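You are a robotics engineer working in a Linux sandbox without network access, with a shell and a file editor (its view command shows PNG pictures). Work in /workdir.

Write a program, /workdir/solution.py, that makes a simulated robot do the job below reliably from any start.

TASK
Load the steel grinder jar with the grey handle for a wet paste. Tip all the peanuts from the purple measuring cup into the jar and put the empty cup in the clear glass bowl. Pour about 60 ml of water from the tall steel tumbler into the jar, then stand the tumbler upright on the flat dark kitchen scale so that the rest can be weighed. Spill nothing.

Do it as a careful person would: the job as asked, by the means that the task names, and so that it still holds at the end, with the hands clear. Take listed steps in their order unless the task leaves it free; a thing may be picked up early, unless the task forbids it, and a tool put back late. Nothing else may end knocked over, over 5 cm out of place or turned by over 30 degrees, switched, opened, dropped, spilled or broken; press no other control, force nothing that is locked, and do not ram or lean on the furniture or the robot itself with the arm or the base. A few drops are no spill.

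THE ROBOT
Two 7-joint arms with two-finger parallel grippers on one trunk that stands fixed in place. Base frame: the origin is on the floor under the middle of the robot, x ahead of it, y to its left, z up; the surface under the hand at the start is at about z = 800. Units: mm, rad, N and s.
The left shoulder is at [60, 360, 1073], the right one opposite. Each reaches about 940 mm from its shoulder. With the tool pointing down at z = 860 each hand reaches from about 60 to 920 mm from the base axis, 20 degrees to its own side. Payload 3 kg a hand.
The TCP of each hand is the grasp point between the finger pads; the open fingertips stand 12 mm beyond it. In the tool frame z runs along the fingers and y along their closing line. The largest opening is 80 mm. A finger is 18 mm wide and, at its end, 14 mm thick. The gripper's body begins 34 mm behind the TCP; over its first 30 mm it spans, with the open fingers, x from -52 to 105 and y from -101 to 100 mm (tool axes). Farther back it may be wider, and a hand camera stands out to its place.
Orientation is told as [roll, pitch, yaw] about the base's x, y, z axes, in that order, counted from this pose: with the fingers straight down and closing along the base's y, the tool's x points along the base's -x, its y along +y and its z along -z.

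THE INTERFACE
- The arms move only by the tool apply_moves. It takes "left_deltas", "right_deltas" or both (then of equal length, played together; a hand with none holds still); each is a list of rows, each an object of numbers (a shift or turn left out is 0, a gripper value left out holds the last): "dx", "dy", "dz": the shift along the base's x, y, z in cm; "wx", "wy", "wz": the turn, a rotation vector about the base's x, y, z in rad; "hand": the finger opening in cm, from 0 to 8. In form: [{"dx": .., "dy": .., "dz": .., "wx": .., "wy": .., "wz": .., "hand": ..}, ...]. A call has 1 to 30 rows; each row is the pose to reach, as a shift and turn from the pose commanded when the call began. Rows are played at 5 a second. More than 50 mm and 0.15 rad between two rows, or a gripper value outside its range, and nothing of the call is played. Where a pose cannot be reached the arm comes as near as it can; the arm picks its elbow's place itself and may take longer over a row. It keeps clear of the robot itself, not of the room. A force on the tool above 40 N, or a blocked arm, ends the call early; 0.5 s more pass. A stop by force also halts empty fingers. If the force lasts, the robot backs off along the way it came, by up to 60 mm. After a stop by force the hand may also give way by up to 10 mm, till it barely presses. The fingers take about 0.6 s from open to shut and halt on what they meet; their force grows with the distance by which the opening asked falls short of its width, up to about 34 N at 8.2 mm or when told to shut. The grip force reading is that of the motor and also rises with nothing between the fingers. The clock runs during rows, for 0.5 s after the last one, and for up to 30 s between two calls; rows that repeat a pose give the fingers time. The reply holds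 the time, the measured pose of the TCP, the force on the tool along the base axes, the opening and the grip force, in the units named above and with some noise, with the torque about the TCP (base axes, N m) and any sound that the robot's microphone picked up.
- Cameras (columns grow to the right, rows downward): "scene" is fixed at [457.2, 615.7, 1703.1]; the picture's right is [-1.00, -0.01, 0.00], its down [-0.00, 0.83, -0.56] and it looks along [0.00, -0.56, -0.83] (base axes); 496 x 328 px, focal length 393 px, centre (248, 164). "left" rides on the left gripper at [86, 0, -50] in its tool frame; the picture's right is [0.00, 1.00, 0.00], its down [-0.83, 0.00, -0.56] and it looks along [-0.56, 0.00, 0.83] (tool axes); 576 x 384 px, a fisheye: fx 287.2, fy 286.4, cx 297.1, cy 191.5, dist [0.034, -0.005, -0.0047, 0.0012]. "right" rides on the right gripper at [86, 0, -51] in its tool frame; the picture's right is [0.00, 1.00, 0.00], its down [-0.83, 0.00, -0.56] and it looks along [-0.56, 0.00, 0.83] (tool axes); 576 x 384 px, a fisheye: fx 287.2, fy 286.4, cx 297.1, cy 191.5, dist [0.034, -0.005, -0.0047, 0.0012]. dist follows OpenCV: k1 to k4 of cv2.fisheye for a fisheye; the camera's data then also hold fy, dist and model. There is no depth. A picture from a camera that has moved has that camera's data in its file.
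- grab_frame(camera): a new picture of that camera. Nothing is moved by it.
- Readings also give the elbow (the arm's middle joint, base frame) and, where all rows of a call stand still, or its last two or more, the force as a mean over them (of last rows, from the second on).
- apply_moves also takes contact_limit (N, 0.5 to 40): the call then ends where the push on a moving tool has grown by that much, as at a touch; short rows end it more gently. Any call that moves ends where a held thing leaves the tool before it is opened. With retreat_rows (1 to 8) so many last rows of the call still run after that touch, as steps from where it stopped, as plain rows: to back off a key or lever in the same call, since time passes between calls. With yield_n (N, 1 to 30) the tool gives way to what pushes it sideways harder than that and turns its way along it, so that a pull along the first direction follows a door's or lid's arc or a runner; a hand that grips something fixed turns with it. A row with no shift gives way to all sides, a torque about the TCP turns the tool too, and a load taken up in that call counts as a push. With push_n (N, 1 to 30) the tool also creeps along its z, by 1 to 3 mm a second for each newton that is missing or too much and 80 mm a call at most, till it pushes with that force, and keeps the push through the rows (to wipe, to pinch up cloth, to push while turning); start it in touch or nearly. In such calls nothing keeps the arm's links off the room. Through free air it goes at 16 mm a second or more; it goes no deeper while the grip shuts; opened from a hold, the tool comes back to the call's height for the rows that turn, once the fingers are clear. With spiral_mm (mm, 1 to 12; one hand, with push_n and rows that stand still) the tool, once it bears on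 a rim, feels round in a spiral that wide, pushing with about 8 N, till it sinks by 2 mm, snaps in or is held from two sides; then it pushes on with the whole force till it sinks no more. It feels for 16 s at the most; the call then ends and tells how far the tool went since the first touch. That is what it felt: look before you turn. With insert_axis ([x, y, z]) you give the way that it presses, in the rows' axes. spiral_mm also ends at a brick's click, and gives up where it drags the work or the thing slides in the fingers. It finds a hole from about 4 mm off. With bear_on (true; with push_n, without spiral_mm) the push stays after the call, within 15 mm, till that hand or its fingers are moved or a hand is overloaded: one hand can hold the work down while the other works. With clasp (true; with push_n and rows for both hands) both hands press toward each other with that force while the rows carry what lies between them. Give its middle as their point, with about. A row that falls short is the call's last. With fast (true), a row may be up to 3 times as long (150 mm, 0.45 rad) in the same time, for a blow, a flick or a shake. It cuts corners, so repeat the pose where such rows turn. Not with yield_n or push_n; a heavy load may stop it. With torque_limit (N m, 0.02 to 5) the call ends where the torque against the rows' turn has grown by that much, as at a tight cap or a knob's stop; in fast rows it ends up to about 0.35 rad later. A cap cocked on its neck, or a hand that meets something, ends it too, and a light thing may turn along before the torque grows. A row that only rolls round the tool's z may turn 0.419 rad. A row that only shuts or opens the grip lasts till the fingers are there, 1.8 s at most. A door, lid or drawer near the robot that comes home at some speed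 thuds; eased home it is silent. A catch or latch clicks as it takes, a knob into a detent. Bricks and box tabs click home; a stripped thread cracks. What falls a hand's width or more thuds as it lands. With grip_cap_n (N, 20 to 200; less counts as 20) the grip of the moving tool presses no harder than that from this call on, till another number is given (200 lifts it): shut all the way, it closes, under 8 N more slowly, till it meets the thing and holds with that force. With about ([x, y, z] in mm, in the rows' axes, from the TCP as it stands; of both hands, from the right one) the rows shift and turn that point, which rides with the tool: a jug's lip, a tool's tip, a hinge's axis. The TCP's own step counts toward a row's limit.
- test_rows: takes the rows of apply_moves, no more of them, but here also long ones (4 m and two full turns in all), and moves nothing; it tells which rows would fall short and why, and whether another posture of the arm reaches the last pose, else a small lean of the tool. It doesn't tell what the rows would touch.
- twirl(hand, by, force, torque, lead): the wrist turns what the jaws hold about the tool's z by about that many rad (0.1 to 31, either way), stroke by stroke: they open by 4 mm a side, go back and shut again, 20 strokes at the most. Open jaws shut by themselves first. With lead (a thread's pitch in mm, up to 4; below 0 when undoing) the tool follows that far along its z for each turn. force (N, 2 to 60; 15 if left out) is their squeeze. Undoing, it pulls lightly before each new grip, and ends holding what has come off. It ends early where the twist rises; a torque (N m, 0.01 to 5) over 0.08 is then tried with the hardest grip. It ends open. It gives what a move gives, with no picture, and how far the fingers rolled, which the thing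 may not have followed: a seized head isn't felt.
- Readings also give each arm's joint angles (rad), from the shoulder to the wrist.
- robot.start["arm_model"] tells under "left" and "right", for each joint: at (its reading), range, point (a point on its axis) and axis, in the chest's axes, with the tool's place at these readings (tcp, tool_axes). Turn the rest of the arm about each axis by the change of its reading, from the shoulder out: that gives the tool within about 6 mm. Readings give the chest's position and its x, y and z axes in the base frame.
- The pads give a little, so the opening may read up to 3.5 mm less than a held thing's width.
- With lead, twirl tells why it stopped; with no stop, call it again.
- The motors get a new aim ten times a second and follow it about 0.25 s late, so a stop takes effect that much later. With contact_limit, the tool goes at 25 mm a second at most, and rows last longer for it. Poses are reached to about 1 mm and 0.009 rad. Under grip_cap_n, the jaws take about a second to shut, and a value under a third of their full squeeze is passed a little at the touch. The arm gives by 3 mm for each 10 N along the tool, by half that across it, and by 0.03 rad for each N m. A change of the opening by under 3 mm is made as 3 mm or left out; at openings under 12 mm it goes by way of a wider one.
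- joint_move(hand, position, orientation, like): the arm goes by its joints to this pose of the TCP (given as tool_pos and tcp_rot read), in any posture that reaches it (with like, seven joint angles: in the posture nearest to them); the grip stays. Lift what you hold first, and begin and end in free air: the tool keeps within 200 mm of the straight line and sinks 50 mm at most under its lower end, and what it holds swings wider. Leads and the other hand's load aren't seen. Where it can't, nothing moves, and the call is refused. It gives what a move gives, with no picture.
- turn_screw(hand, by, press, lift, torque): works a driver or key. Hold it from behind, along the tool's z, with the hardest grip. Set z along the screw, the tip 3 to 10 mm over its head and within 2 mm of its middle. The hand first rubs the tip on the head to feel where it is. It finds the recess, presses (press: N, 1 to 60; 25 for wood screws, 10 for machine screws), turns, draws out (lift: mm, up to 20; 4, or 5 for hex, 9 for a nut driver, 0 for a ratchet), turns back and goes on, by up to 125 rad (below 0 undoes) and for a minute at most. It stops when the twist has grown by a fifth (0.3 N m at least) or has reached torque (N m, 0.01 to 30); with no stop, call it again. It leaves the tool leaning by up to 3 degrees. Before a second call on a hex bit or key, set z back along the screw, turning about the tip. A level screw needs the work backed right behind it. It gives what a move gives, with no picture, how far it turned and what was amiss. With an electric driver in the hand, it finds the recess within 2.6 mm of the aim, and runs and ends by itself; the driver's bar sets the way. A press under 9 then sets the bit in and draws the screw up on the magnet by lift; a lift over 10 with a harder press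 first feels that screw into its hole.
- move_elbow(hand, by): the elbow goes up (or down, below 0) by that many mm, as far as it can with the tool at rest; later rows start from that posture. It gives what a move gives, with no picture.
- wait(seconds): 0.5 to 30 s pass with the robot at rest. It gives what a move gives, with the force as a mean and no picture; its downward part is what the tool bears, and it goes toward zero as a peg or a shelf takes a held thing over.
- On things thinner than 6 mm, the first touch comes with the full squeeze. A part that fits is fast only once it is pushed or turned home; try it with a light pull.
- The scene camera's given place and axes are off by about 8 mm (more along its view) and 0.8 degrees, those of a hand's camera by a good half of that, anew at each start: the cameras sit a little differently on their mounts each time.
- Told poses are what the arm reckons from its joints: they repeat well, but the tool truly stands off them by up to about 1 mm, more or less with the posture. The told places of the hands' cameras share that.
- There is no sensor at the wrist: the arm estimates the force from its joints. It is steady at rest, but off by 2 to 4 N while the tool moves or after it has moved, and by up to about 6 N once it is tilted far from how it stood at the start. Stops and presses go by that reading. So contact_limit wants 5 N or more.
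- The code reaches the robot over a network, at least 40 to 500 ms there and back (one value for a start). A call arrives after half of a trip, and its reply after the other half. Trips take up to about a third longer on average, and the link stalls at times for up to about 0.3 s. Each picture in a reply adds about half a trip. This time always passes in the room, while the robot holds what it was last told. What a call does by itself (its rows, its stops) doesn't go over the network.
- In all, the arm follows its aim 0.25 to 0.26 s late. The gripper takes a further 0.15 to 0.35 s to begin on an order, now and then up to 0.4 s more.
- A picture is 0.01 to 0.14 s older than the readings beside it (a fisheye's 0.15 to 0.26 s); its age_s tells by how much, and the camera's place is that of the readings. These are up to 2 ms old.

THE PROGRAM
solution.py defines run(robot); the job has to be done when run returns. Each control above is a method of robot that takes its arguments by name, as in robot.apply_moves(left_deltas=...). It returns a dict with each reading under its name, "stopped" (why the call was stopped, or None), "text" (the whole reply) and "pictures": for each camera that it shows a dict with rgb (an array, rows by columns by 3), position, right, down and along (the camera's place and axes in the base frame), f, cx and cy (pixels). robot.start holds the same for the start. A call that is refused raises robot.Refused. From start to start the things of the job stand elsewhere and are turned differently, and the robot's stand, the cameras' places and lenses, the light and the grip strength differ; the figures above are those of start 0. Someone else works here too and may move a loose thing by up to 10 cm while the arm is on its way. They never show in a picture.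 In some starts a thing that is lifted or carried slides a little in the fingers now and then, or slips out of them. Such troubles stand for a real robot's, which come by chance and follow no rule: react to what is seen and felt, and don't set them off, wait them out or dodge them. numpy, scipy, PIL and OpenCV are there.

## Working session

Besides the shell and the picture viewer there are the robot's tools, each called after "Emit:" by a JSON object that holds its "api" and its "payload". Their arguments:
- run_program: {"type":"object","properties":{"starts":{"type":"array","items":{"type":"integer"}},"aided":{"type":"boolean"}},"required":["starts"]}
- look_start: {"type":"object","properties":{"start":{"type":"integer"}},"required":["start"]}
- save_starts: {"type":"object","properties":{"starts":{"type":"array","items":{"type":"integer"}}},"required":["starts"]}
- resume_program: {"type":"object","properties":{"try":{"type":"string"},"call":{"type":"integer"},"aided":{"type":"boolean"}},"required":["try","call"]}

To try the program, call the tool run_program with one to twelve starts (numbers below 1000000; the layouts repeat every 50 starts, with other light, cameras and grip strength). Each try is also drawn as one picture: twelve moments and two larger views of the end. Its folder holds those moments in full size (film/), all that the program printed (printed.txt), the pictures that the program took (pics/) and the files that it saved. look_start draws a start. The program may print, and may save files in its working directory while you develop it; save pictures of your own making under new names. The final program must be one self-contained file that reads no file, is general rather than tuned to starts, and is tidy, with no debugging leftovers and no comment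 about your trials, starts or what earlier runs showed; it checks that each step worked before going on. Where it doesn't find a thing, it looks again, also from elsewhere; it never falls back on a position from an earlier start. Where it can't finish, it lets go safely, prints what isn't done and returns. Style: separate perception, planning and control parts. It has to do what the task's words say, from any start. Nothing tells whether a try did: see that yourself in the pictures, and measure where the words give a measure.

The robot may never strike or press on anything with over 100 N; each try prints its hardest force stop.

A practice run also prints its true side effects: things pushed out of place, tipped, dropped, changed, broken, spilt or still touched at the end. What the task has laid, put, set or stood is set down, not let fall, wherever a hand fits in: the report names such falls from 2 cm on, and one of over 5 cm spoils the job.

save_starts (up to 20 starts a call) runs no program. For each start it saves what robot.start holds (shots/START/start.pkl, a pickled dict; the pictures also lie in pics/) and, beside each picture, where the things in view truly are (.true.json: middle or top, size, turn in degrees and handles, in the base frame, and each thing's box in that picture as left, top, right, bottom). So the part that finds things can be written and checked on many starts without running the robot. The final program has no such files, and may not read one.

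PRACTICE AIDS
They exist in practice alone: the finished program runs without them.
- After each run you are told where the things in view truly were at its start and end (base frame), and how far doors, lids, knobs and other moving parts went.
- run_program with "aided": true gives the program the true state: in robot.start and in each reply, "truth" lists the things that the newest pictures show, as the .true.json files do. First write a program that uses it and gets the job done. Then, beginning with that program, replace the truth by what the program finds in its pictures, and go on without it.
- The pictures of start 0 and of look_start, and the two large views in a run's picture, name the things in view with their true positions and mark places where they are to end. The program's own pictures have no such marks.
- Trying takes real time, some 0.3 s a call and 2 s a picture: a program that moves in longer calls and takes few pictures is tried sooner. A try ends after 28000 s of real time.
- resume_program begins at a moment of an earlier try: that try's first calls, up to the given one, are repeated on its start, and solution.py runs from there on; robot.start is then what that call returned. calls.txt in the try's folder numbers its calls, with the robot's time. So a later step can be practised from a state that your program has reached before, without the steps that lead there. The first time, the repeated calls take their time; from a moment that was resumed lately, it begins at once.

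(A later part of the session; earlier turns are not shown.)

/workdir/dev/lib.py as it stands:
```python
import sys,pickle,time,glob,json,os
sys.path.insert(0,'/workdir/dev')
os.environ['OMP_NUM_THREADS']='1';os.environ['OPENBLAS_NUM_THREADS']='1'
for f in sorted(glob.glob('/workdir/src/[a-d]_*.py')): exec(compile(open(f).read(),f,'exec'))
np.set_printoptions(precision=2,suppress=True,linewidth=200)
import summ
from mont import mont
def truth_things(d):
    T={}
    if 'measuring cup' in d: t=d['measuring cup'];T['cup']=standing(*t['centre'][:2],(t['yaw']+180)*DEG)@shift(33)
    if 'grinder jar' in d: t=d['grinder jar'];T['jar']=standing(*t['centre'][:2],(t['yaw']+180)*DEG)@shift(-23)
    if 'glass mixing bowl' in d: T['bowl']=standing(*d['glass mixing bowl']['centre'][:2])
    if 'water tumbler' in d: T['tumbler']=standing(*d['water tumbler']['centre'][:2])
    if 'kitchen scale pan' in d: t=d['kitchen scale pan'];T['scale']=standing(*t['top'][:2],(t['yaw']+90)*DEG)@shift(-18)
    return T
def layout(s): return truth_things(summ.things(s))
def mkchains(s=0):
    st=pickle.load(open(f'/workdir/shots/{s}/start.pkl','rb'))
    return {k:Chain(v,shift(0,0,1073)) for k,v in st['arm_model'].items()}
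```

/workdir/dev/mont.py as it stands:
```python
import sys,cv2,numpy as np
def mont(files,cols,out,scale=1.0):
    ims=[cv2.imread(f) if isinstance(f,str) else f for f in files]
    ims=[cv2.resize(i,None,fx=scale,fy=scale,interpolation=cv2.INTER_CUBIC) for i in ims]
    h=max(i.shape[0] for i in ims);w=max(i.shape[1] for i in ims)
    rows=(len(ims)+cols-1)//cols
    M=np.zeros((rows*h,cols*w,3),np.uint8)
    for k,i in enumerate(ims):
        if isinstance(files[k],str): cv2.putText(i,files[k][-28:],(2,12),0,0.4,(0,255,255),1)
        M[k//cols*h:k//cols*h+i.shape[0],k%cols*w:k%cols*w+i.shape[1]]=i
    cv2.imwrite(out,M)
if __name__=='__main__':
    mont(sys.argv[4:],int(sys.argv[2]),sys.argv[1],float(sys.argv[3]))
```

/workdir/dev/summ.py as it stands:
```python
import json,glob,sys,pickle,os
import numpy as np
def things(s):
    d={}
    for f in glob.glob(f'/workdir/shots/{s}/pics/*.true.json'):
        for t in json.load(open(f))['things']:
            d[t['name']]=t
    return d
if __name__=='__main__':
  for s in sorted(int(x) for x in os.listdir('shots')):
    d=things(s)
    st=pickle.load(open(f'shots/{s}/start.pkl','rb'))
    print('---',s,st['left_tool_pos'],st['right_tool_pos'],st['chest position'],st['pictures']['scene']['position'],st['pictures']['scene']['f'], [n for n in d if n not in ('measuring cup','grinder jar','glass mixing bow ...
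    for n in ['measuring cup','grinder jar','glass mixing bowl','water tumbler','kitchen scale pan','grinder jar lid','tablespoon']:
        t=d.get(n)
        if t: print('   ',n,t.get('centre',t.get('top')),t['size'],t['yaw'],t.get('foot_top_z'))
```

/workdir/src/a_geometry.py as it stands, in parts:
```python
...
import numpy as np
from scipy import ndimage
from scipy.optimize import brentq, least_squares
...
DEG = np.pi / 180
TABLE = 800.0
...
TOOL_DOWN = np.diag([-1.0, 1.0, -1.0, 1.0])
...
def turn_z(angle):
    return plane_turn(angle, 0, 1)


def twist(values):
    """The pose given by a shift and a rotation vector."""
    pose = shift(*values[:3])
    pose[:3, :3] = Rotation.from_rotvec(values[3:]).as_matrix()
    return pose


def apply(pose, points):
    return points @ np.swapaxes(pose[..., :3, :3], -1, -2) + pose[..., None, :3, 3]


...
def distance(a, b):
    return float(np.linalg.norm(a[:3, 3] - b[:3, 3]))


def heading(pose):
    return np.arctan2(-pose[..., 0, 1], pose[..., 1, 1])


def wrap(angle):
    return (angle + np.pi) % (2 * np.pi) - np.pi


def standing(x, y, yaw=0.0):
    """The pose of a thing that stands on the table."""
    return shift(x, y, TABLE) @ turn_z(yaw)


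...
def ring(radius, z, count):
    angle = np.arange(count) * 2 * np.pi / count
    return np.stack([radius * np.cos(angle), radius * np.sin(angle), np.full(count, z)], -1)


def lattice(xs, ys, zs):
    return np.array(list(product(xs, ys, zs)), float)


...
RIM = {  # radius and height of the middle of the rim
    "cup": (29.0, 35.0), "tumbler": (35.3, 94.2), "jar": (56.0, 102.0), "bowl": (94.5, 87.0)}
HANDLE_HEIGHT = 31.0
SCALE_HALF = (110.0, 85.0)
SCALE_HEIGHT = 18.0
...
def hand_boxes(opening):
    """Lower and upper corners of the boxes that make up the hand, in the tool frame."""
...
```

View /tmp/m1.png

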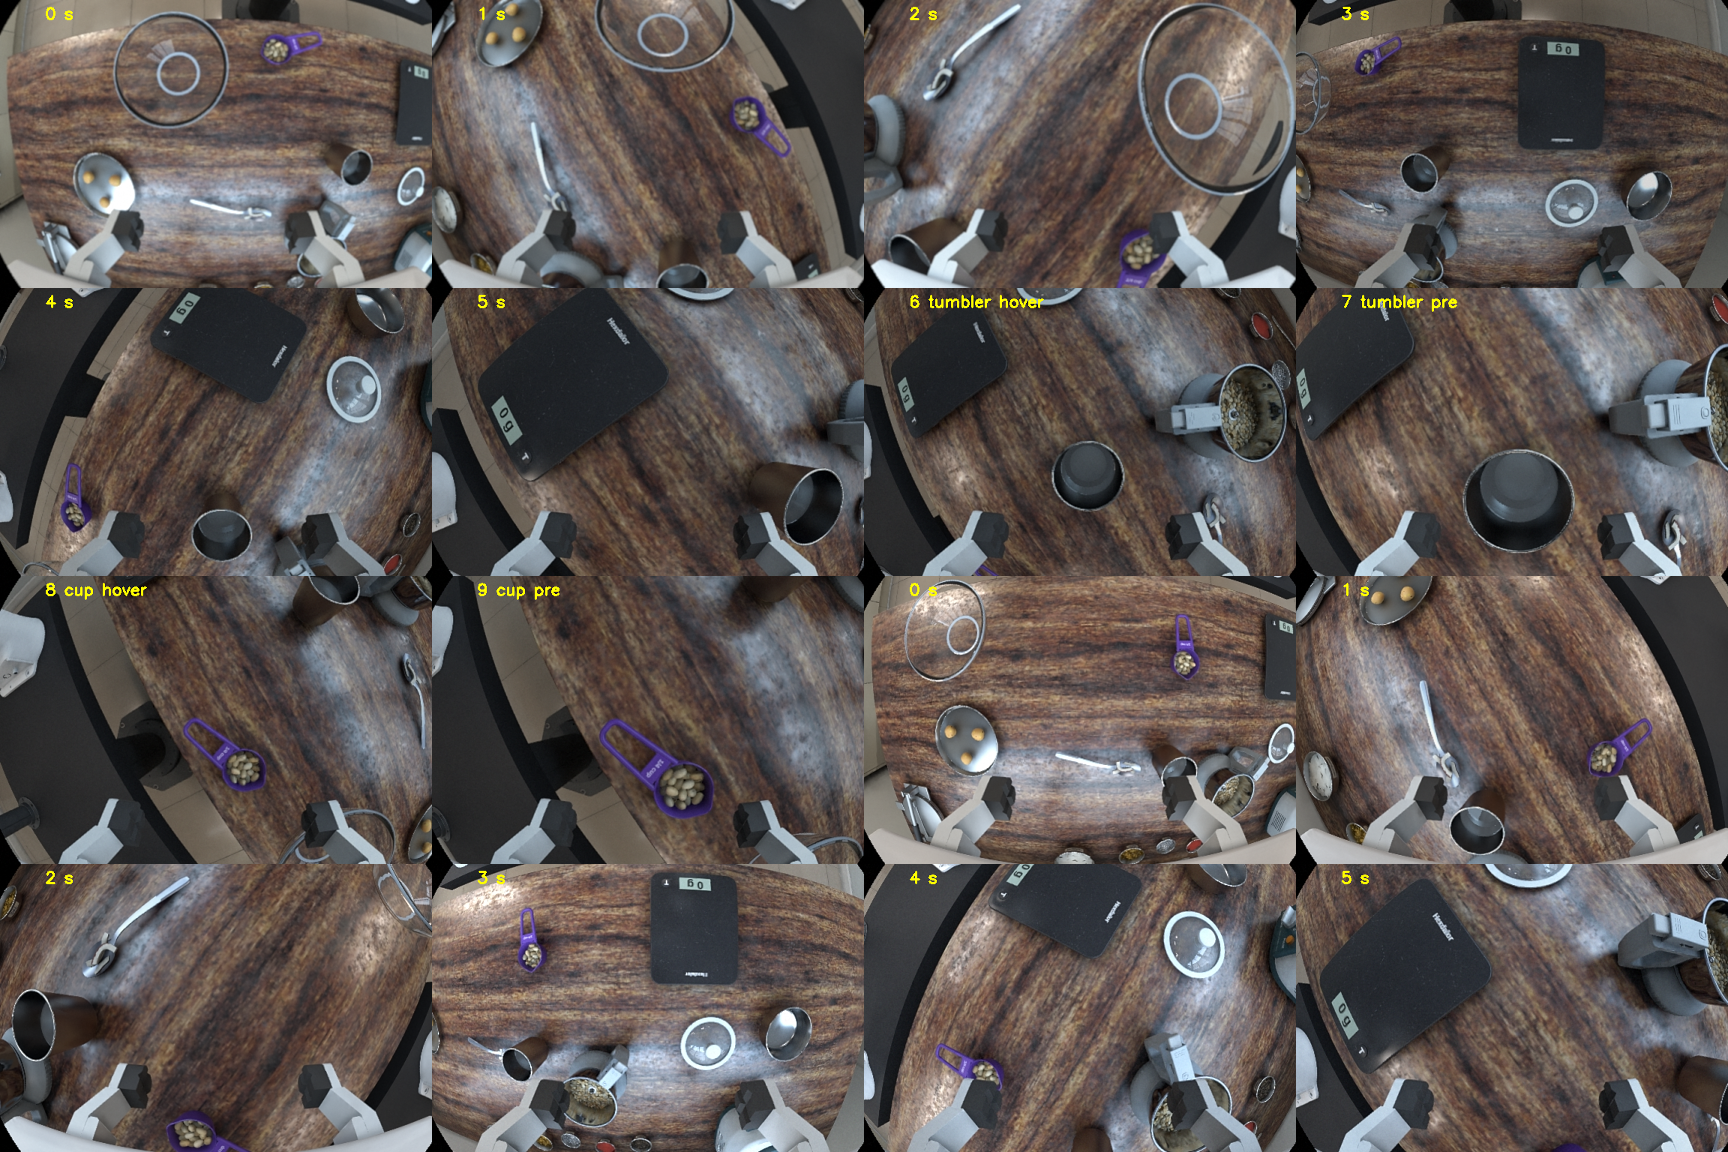

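```bash
cd /workdir && cat > src/b_perception.py <<'EOF'

# ======================================================================================
# Perception
# ======================================================================================

WHOLE_TABLE = np.array([(170.0, -720.0), (1030.0, 580.0)])


def blur(image, sigma):
    return cv2.GaussianBlur(np.asarray(image, np.float32), (0, 0), sigma)


def plane_grid(low, high, z, step):
    x, y = np.meshgrid(*(np.arange(a, b + step / 2, step) for a, b in zip(low, high)), indexing="ij")
    return np.stack([x, y, np.full(x.shape, z)], -1)


class View:
    """A picture of a hand's fisheye camera; `mount` corrects the camera's told pose."""

    def __init__(self, picture, tool, opening, mount):
        axes = Rotation.from_matrix(np.transpose([picture[key] for key in ("right", "down", "along")]))
        self.told = twist(np.r_[picture["position"], axes.as_rotvec()])
        self.pose, self.tool = self.told @ twist(mount), tool
        self.focal = np.array([picture["f"], picture["fy"]])
        self.centre = np.array([picture["cx"], picture["cy"]])
        self.distortion = np.r_[picture["dist"][::-1], 1.0]
        red, green, blue = np.moveaxis(np.asarray(picture["rgb"], np.float32), -1, 0)
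        self.grey = (red + green + blue) / 3
        self.purple = np.clip(((blue - green) / (blue + green + 20) - 0.08) / 0.25, 0, 1) * (red > green - 3)
        self.tan = blur((np.minimum(red, green) - blue) / (green + blue + 20), 1.5)
        self.clear = self.past_the_hand(opening)

    def project(self, points):
        local = (points - self.pose[:3, 3]) @ self.pose[:3, :3]
        off_axis = np.hypot(local[..., 0], local[..., 1]) + 1e-9
        angle = np.minimum(np.arctan2(off_axis, local[..., 2]), 1.5)
        scale = angle * np.polyval(self.distortion, angle ** 2) / off_axis
        return local[..., :2] * scale[..., None] * self.focal + self.centre

    def rays(self, pixels):
        flat = (pixels - self.centre) / self.focal
        angle = radius = np.linalg.norm(flat, axis=-1, keepdims=True) + 1e-9
        for _ in range(4):
            angle = radius / np.polyval(self.distortion, angle ** 2)
        return np.concatenate([flat * np.sin(angle) / radius, np.cos(angle)], -1) @ self.pose[:3, :3].T

    def on_table(self, pixels):
        rays = self.rays(pixels)
        return self.pose[:2, 3] + rays[:, :2] * (TABLE - self.pose[2, 3]) / rays[:, 2:]

    def sample(self, points, *images):
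        pixels = self.project(points).astype(np.float32).reshape(len(points), -1, 2)
        return [cv2.remap(image, pixels, None, cv2.INTER_LINEAR).reshape(points.shape[:-1]) for image in images]

    def past_the_hand(self, opening):
        """1 where the picture shows the room, 0 at its border and where it shows the hand."""
        rows, columns = self.grey.shape
        pixels = np.stack(np.meshgrid(np.arange(1.5, columns, 4), np.arange(1.5, rows, 4)), -1)
        origin = (self.pose[:3, 3] - self.tool[:3, 3]) @ self.tool[:3, :3]
        rays = self.rays(pixels) @ self.tool[:3, :3] + 1e-12
        clear = np.linalg.norm(pixels - self.centre, axis=-1) < 1.03 * self.focal[0]
        for box in hand_boxes(opening)[:5] + [[-2.5], [2.5]]:
            reach = (box[:, None, None] - origin) / rays
            clear &= np.maximum(reach.min(0).max(-1), 0) > reach.max(0).min(-1)
        clear[[0, -1]] = clear[:, [0, -1]] = False
        return cv2.resize(clear.astype(np.float32), (columns, rows))

    def hide(self, name, pose):
        """Leave out the part of the picture that a held vessel covers."""
        radius, height = RIM[name]
        parts = [np.vstack([ring(radius + (5 if name == "cup" else 2.5), height, 36), ring(radius, 0, 36)])]
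        if name == "cup":
            parts.append(lattice(range(-100, -10, 20), (-21, 21), (HANDLE_HEIGHT,)))
        for part in parts:
            cv2.fillConvexPoly(self.clear, cv2.convexHull(self.project(apply(pose, part)).astype(np.int32)), 0)


def table_matches(first, second, reach):
    """Pixels of two views that show the same bits of the table's grain."""
    step, half = 1.4, 14
    grid = plane_grid(*WHOLE_TABLE, TABLE, step)
    grains, usable = [], True
    for view in (first, second):
        grey, clear = view.sample(grid, np.log(view.grey + 10), view.clear)
        grains.append(blur(grey, 0.8) - blur(grey, 4))
        usable &= ndimage.minimum_filter(clear, 2 * half + 9) > 0.9
    far = half + reach
    pairs = []
    for i, j in product(*(range(far, size - far, 16) for size in usable.shape)):
        if not usable[i, j]:
            continue
        fit = cv2.matchTemplate(grains[1][i - far:i + far + 1, j - far:j + far + 1],
                                grains[0][i - half:i + half + 1, j - half:j + half + 1], cv2.TM_CCOEFF_NORMED)
        u, v = np.unravel_index(fit.argmax(), fit.shape)
        if fit[u, v] > 0.65 and 0 < min(u, v) and max(u, v) < 2 * reach:
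            offset = [u + peak_offset(*fit[u - 1:u + 2, v]) - reach, v + peak_offset(*fit[u, v - 1:v + 2]) - reach, 0]
            pairs.append([grid[i, j], grid[i, j] + step * np.array(offset)])
    pairs = np.reshape(pairs, (-1, 2, 3))
    return first.project(pairs[:, 0]), second.project(pairs[:, 1])


def peak_offset(before, top, after):
    return 0.5 * (before - after) / np.minimum(before - 2 * top + after, -1e-9)


def calibrate(views, mount):
    """The mount correction with which the views of one camera agree on the table, or None."""
    spread = np.array([4, 4, 4, 0.008, 0.008, 0.008])

    def misfit(trial, matches):
        for view in views:
            view.pose = view.told @ twist(trial)
        return np.concatenate([(a.on_table(in_a) - b.on_table(in_b)).ravel() for a, b, (in_a, in_b) in matches]
                              + [0.3 * trial / spread])

    for reach in (16, 4):
        matches = [(a, b, table_matches(a, b, reach)) for a, b in combinations(views, 2)]
        fit = least_squares(misfit, mount, x_scale=spread, loss="soft_l1", f_scale=0.3, args=(matches,))
        mount = fit.x
    return mount if np.sum(np.abs(misfit(mount, matches)) < 0.7) > 100 else None
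EOF
cat >> dev/lib.py <<'EOF'
def oldrec(run):
    "snaps.pkl of the early runs as records"
    out=[];TR={}
    for t,c,r in pickle.load(open(f'/workdir/runs/{run}/snaps.pkl','rb')):
        if c=='scene': continue
        p=r['pictures'][c];TR.update({x['name']:x for x in r['truth']})
        st=pickle.load(open('/workdir/shots/0/start.pkl','rb'))
        def cp(p): return twist(np.r_[p['position'],Rotation.from_matrix(np.transpose([p[k] for k in('right','down','along')])).as_rotvec()])
        tool0=twist(np.r_[st[c+'_tool_pos'],Rotation.from_euler('xyz',st[c+'_tcp_rot']).as_rotvec()])@TOOL_DOWN
        w=80 if t in('s','pre','at') else (70.5 if '007' in run else 35)
        out.append(dict(tag=t,side=c,picture=p,tool=cp(p)@np.linalg.inv(cp(st['pictures'][c]))@tool0,width=w,truth=dict(TR)))
    return out
def rec(run):
    f=f'/workdir/runs/{run}/rec.pkl'
    return pickle.load(open(f,'rb')) if os.path.exists(f) else oldrec(run)
def mkview(r,m=np.zeros(6)): return View(r['picture'],r['tool'],r['width'],m)
def mounts(run,R,redo=False):
    f=f'/tmp/mount_{run}.pkl'
    if redo or not os.path.exists(f):
        M={}
        for side in('left','right'):
            V=[mkview(r) for r in R if r['side']==side and (r['tag']=='s' or ('start0' in run and run<'009' and r['tag'] in('pre',)))][:4]
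            if V: M[side]=calibrate(V,np.zeros(6))
        pickle.dump(M,open(f,'wb'))
    return pickle.load(open(f,'rb'))
EOF
cat > dev/t5.py <<'EOF'
from lib import *
for run in sorted(x for x in os.listdir('runs') if x.startswith('009')):
    R=rec(run);t0=time.time();M=mounts(run,R,True);dt=time.time()-t0
    allm=calibrate([mkview(r,M['left']) for r in R if r['side']=='left'][:7],M['left'])
    k=[1,1,1,1e3,1e3,1e3]
    print(run,'%.1fs'%dt,M['right']*k,M['left']*k,'all-3:',(allm-M['left'])*k,flush=True)
EOF
python3 dev/t5.py; grep -c . /tmp/rand.txt; grep -E "NO|LOOP|Err" /tmp/rand.txt
```

```text
009_start1 2.3s [-1.62  1.5  -2.55  3.34 -6.46 -4.69] [-0.56  1.74  2.53 -0.06  6.54  2.8 ] all-3: [ 0.39  0.11 -1.29  0.03 -0.65 -4.1 ]
009_start10 2.4s [-1.31  5.93  3.07  0.21  1.59 15.4 ] [-0.9  -1.59  0.44  5.    4.32 -1.99] all-3: [-0.15 -0.4  -0.77 -1.01  0.4  -0.08]
009_start15 2.2s [-0.52  2.92 -4.92 -0.89  1.24 -6.11] [ 1.77 -0.59  8.07  5.85  1.8   3.33] all-3: [ 0.11 -0.29 -0.33 -0.73  0.71 -3.54]
009_start3 2.1s [-1.9   0.48 -2.85  1.22 -1.52  4.46] [-1.38  6.11 -2.25  0.21 -1.42  8.5 ] all-3: [-0.13 -0.81 -0.77 -2.11  1.65 -6.04]
009_start4 2.1s [ 3.69  1.5  -6.3  11.69 -3.44 -4.26] [ 4.2   3.8  -1.47  3.87  3.31  4.27] all-3: [ 0.71  0.04 -1.14 -0.23 -0.29 -9.19]
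009_start5 2.1s [ 6.43 -1.15  5.46 -3.98  2.04  5.86] [ 2.06  1.99 -6.95  5.06  3.35 -3.99] all-3: [ 0.03  0.31 -0.14  0.91 -0.55  1.42]
009_start6 2.2s [ 5.21 -4.83 -8.55 -5.83  3.26 -8.94] [ 1.06 -6.98  4.85  2.77 -6.91 -2.32] all-3: [-0.08 -0.16 -1.31 -0.57  0.66 -4.82]
009_start7 2.1s [  0.05   7.32 -16.41   3.08  -3.16   4.69] [ 0.3  -1.76  7.27 -2.02 -0.33 -7.24] all-3: [-0.12 -0.31  0.01 -0.38  0.35  0.49]
57
102 NOPICK NOPICK 5s
126 | left L76 lean35 yaw-0 c7.4 pour[75. 40.  0.]1.5 table2.4 | right L58 lean35 yaw-0 c1.2 goal0.7 NOPICK 9s
140 NOPICK | left L2 lean33 yaw-0 c1.9 pour[60.  0.  8.]1.6 goal0.2 6s
143 NOPICK | left L2 lean33 yaw-0 c1.9 pour[90.  0.  8.]1.7 goal0.2 6s
150 | left L-0 lean5 yaw-0 c0.4 table8.8 | left L76 lean44 yaw-0 c8.0 pour[75. 40.  0.]3.0 goal2.4 NOPICK 13s
```

```bash
cd /workdir && cat >> src/b_perception.py <<'EOF'


def box_depth(x, y, half_x, half_y):
    return np.minimum(half_x - np.abs(x), half_y - np.abs(y))


def handle_half_width(x):
    return np.interp(-x, (26, 97), (19, 15))


def appearance(name, view, grid, step):
    """A map, over a level plane, of the trait that marks a thing, and of how well that is seen."""
    offset = grid - view.pose[:3, 3]
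    height = max(-offset[0, 0, 2], 1.0)
    pixel_size = (offset ** 2).sum(-1) / (height * view.focal[0])
    image = view.purple if name == "cup" else view.grey
    plane, clear = view.sample(grid, blur(image, min(0.35 * step * view.focal[0] / height, 2.5)), view.clear)
    weight = ndimage.minimum_filter(clear, 3) * np.clip((3.6 - pixel_size) / 1.5, 0, 2)
    if name == "cup":
        return plane, weight
    if name == "scale":
        grain = blur(np.abs(blur(plane, 0.8) - blur(plane, 2.4)), 1.5)
        usual = np.percentile(grain[weight > 0], 70) if weight.any() else 1.0
        return np.clip(1.5 - 3.5 * grain / usual, 0, 1), weight
    slope_x, slope_y = np.gradient(np.log(plane + 25))
    slope = slope_x + 1j * slope_y
    return ndimage.gaussian_filter(slope ** 2, 0.8) / (blur(np.abs(slope) ** 2, 0.8) + 0.06 ** 2), weight


def template(name, x, y):
    """Regions in a thing's frame, each with the factor by which its trait speaks for the thing."""
    radius = np.hypot(x, y)
    if name == "scale":
        depth = box_depth(x, y, *SCALE_HALF)
        display = box_depth(x + 84, y, 15, 34)
        return [((depth > 3) & (depth < 22) & (display < -5), 1), ((depth < 0) & (depth > -20), -0.8),
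                (display > 0, -0.2)]
    if name == "cup":
        depth = np.maximum(RIM[name][0] - radius, box_depth(x + 58, y, 39, handle_half_width(x)))
        return [((depth > 0) & (depth < 4.5), 1), ((depth < -3) & (depth > -10), -1)]
    return [(np.abs(radius - RIM[name][0]) < 1.6, np.exp(-2j * np.arctan2(y, x)))]


def search(name, views, area, yaws):
    """The pose within an area at which a standing thing fits the views best, and its score."""
    step, size, level = {"cup": (2.0, 55, 33), "scale": (3.0, 56, SCALE_HEIGHT), "tumbler": (1.5, 26, 94),
                         "jar": (1.5, 40, 102), "bowl": (2.0, 50, 87)}[name]
    grid = plane_grid(area[0] - size * step, area[1] + size * step, TABLE + level, step)
    traits, weights = map(np.array, zip(*(appearance(name, view, grid, step) for view in views)))
    seen = np.minimum(weights.sum(0), 1)
    trait = (traits * weights).sum(0) / np.maximum(weights.sum(0), 1)
    around = plane_grid([-size * step] * 2, [size * step] * 2, 0, step)
    best = None, -np.inf
    for yaw in yaws:
        local = around @ turn_z(yaw)[:3, :3]
        score = 0
        for number, (region, factor) in enumerate(template(name, local[..., 0], local[..., 1])):
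            share = signal.correlate(seen, region / region.sum(), "valid", "fft")
            total = signal.correlate(trait, np.conj(factor) * region / region.sum(), "valid", "fft").real
            score = score + total / (np.maximum(0.75 * share + 0.25, 0.5) if number == 0 else share + 0.02)
        peak = np.unravel_index(score.argmax(), score.shape)
        if score[peak] > best[1]:
            best = standing(*grid[size:, size:][peak][:2], yaw), score[peak]
    return best
EOF
sed -i 's/from scipy import ndimage/from scipy import ndimage, signal/' src/a_geometry.py
cat > dev/t6.py <<'EOF'
from lib import *
Y={'cup':np.arange(0,360,8)*DEG,'scale':np.arange(0,360,10)*DEG}
def err(p,t,n): return '%.0f'%distance(p,t)+('/%.0f'%(wrap(heading(p)-heading(t))/DEG) if n in Y else '')
for run in sorted(x for x in os.listdir('runs') if x.startswith('009'))[int(sys.argv[1])::2]:
    R=rec(run);M=mounts(run,R);V=[mkview(r,M[r['side']]) for r in R];T=truth_things(R[-1]['truth'])
    for n in T:
        t0=time.time();p,s=search(n,V[:7],WHOLE_TABLE,Y.get(n,[0]));dt=time.time()-t0
        line='%s %-7s all %.2f(%s) %.1fs |'%(run[9:],n,s,err(p,T[n],n),dt)
        for v in V:
            c=T[n][:2,3];p,s=search(n,[v],[c-130,c+130],heading(T[n])+np.arange(-40,41,8)*DEG if n in Y else [0])
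            line+=' %.2f%s'%(s,'' if distance(p,T[n])<8 else '!')
        print(line,flush=True)
EOF
(python3 dev/t6.py 0 > /tmp/a.txt 2>&1 &  python3 dev/t6.py 1 > /tmp/b.txt 2>&1; wait); cat /tmp/a.txt /tmp/b.txt | sort -k2,2
```

```text
1 bowl    all 0.83(4) 0.6s | 0.87 0.83 0.76 0.37! 0.18! 0.00! 0.03! 0.00! 0.17! 0.09!
10 bowl    all 0.82(2) 0.8s | 0.88 0.78 0.74 0.35 0.17! 0.03! 0.06! 0.05! 0.21! 0.08!
15 bowl    all 0.73(4) 0.6s | 0.75 0.07! 0.16 0.00! 0.00! 0.00! 0.00! 0.00! 0.00! 0.00!
3 bowl    all 0.74(1) 0.6s | 0.76 0.15! 0.32 0.00! 0.00! 0.00! 0.00! 0.00! 0.00! 0.00!
4 bowl    all 0.66(1) 0.6s | 0.71 0.11! 0.19 0.00! 0.00! 0.00! 0.00! 0.00! 0.02! 0.00!
5 bowl    all 0.84(1) 0.6s | 0.86 0.66 0.68 0.06! 0.05! 0.00! 0.00! 0.00! 0.12! 0.07!
6 bowl    all 0.78(1) 0.6s | 0.92 0.76 0.67 0.09! 0.07! 0.00! 0.01! 0.00! 0.42 0.11!
7 bowl    all 0.79(2) 0.6s | 0.81 0.76 0.59 0.17 0.16! 0.00! 0.00! 0.00! 0.24! 0.09!
1 cup     all 0.64(10/0) 4.9s | 0.78 0.78 0.00! 0.76! 0.78! 0.32! 0.65! 0.20! 0.85 0.84
10 cup     all 0.70(5/3) 5.2s | 0.70 0.63 0.00! 0.81 0.80 0.58 0.70 0.53 0.82 0.82
15 cup     all 0.56(8/-6) 4.6s | 0.73 0.71 0.44! 0.73 0.60 0.15! 0.33 0.32! 0.86 0.86
3 cup     all 0.61(4/2) 3.9s | 0.74 0.79 0.62 0.64 0.59 0.02! 0.56 0.57! 0.82 0.80
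4 cup     all 0.66(4/-1) 3.7s | 0.79 0.79 0.40 0.76 0.61! 0.01! 0.65 0.66 0.82 0.83
5 cup     all 0.71(4/1) 3.7s | 0.74 0.80 0.79 0.61! 0.35! 0.00! 0.00! 0.01! 0.82 0.85
6 cup     all 0.57(4/-2) 4.1s | 0.74 0.71 0.51! 0.64 0.63 0.00! 0.00! 0.00! 0.81 0.80
7 cup     all 0.64(7/2) 4.1s | 0.75! 0.79 0.16! 0.67 0.70 0.00! 0.00! 0.00! 0.80 0.80
1 jar     all 0.89(0) 1.0s | 0.42 0.13! 0.38! 0.77 0.51 0.55 0.91 0.76 0.38 0.13!
10 jar     all 0.85(2) 1.5s | 0.52 0.12! 0.13! 0.87 0.81 0.92 0.80 0.64 0.79 0.37!
15 jar     all 0.81(2) 1.1s | 0.54 0.32! 0.45! 0.74 0.61 0.43 0.74 0.60 0.46 0.29!
3 jar     all 0.85(3) 1.0s | 0.28! 0.11! 0.29! 0.84 0.65 0.48 0.63 0.29! 0.34! 0.17!
4 jar     all 0.86(4) 0.9s | 0.55 0.09! 0.25! 0.85 0.78 0.89 0.39! 0.15! 0.40! 0.22!
5 jar     all 0.77(2) 0.9s | 0.12! 0.00! 0.00! 0.58 0.77 0.25! 0.27! 0.04! 0.00! 0.00!
6 jar     all 0.86(1) 0.9s | 0.22! 0.19! 0.40! 0.27! 0.17! 0.24! 0.87 0.48 0.28! 0.00!
7 jar     all 0.81(2) 1.0s | 0.53 0.48 0.86 0.59 0.26! 0.21! 0.28! 0.12! 0.78 0.32!
1 scale   all 0.48(51/-180) 3.0s | 0.03! 0.02! 0.00! 0.53! 0.48! 0.47! 0.45! 0.47! 0.25! 0.06!
10 scale   all 0.43(47/-180) 3.0s | 0.07! 0.03! 0.00! 0.54! 0.41! 0.41! 0.43! 0.43! 0.45! 0.47!
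15 scale   all 0.46(51/-180) 2.0s | 0.13! 0.03! 0.00! 0.51! 0.45! 0.48! 0.42! 0.10! 0.40! 0.15!
3 scale   all 0.46(53/170) 2.0s | 0.12! 0.02! 0.03! 0.45! 0.48! 0.50! 0.42! 0.42! 0.48! 0.30!
4 scale   all 0.46(57/170) 2.0s | 0.14! 0.04! 0.00! 0.54! 0.46! 0.49! 0.44! 0.06! 0.44! 0.17!
5 scale   all 0.47(314/0) 2.1s | 0.02! 0.00! 0.00! 0.41! 0.48! 0.42! 0.40! 0.34! 0.07! 0.09!
6 scale   all 0.46(320/90) 2.2s | 0.15! 0.06! 0.03! 0.41! 0.47! 0.47! 0.47! 0.47! 0.09! 0.08!
7 scale   all 0.41(34/10) 2.4s | 0.25! 0.06! 0.02! 0.49! 0.45! 0.51! 0.45! 0.43! 0.44! 0.28!
1 tumbler all 0.86(2) 1.0s | 0.82 0.20! 0.37! 0.89 0.87 0.81 0.90 0.88 0.92 0.72
10 tumbler all 0.84(1) 1.2s | 0.81 0.34! 0.18! 0.87 0.80 0.36 0.90 0.88 0.93 0.92
15 tumbler all 0.86(2) 0.8s | 0.59 0.86 0.91 0.79 0.46! 0.29! 0.89 0.87 0.93 0.44!
3 tumbler all 0.87(1) 0.8s | 0.81 0.38 0.09! 0.88 0.90 0.66 0.90 0.91 0.89 0.78
4 tumbler all 0.87(3) 0.8s | 0.87 0.89 0.85 0.81 0.16! 0.23! 0.90 0.90 0.93 0.79
5 tumbler all 0.86(2) 0.8s | 0.81 0.38 0.12! 0.89 0.88 0.70 0.89 0.91 0.89 0.75
6 tumbler all 0.87(1) 1.0s | 0.84 0.67 0.53 0.92 0.92 0.84 0.87 0.87 0.76 0.25!
7 tumbler all 0.90(2) 0.8s | 0.65 0.08! 0.25! 0.91 0.93 0.93 0.92! 0.91! 0.27! 0.28!
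```

```bash
cd /workdir && cat > dev/t7.py <<'EOF'
from lib import *
I=[]
for run in ('009_start6','009_start1'):
    R=rec(run);M=mounts(run,R);V=[mkview(r,M[r['side']]) for r in R];T=truth_things(R[-1]['truth'])
    g=plane_grid((200,0),(700,560),818,3.0)
    for v in V[3],V[5]:
        pl=v.sample(g,blur(v.grey,0.8))[0]
        grain=blur(np.abs(blur(pl,0.5)-blur(pl,1.2)),1.0)
        I.append(cv2.cvtColor(cv2.resize(np.hstack([pl,appearance('scale',v,g,3.0)[0]*255,grain*60]).clip(0,255).astype(np.uint8),None,fx=1.5,fy=1.5),cv2.COLOR_GRAY2BGR))
R=rec('008_start0');M=mounts('008_start0',R);T=truth_things(R[5]['truth']);print(M)
for i in (5,6):
    v=mkview(R[i],M['left'])
    loc=plane_grid((-105,-45),(45,45),34,0.18);P=apply(T['cup'],loc.reshape(-1,3)).reshape(loc.shape)
    im=np.stack(v.sample(P,*[R[i]['picture']['rgb'][...,k].astype(np.float32) for k in (2,1,0)]),-1).astype(np.uint8).transpose(1,0,2).copy()
    for x in range(-100,45,10): cv2.line(im,(int((x+105)/.18),0),(int((x+105)/.18),600),(0,255,255) if x==0 else (0,120,0))
    for y in range(-40,45,10): cv2.line(im,(0,int((y+45)/.18)),(900,int((y+45)/.18)),(0,255,255) if y==0 else (0,120,0))
    I.append(im)
mont(I,2,'/tmp/m1.png')
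EOF
python3 dev/t7.py
```

```text
{'left': array([ 3.51,  3.63, -9.24, -0.  ,  0.01, -0.  ]), 'right': array([ 0.12, -3.18,  9.14, -0.  ,  0.01, -0.  ])}
```

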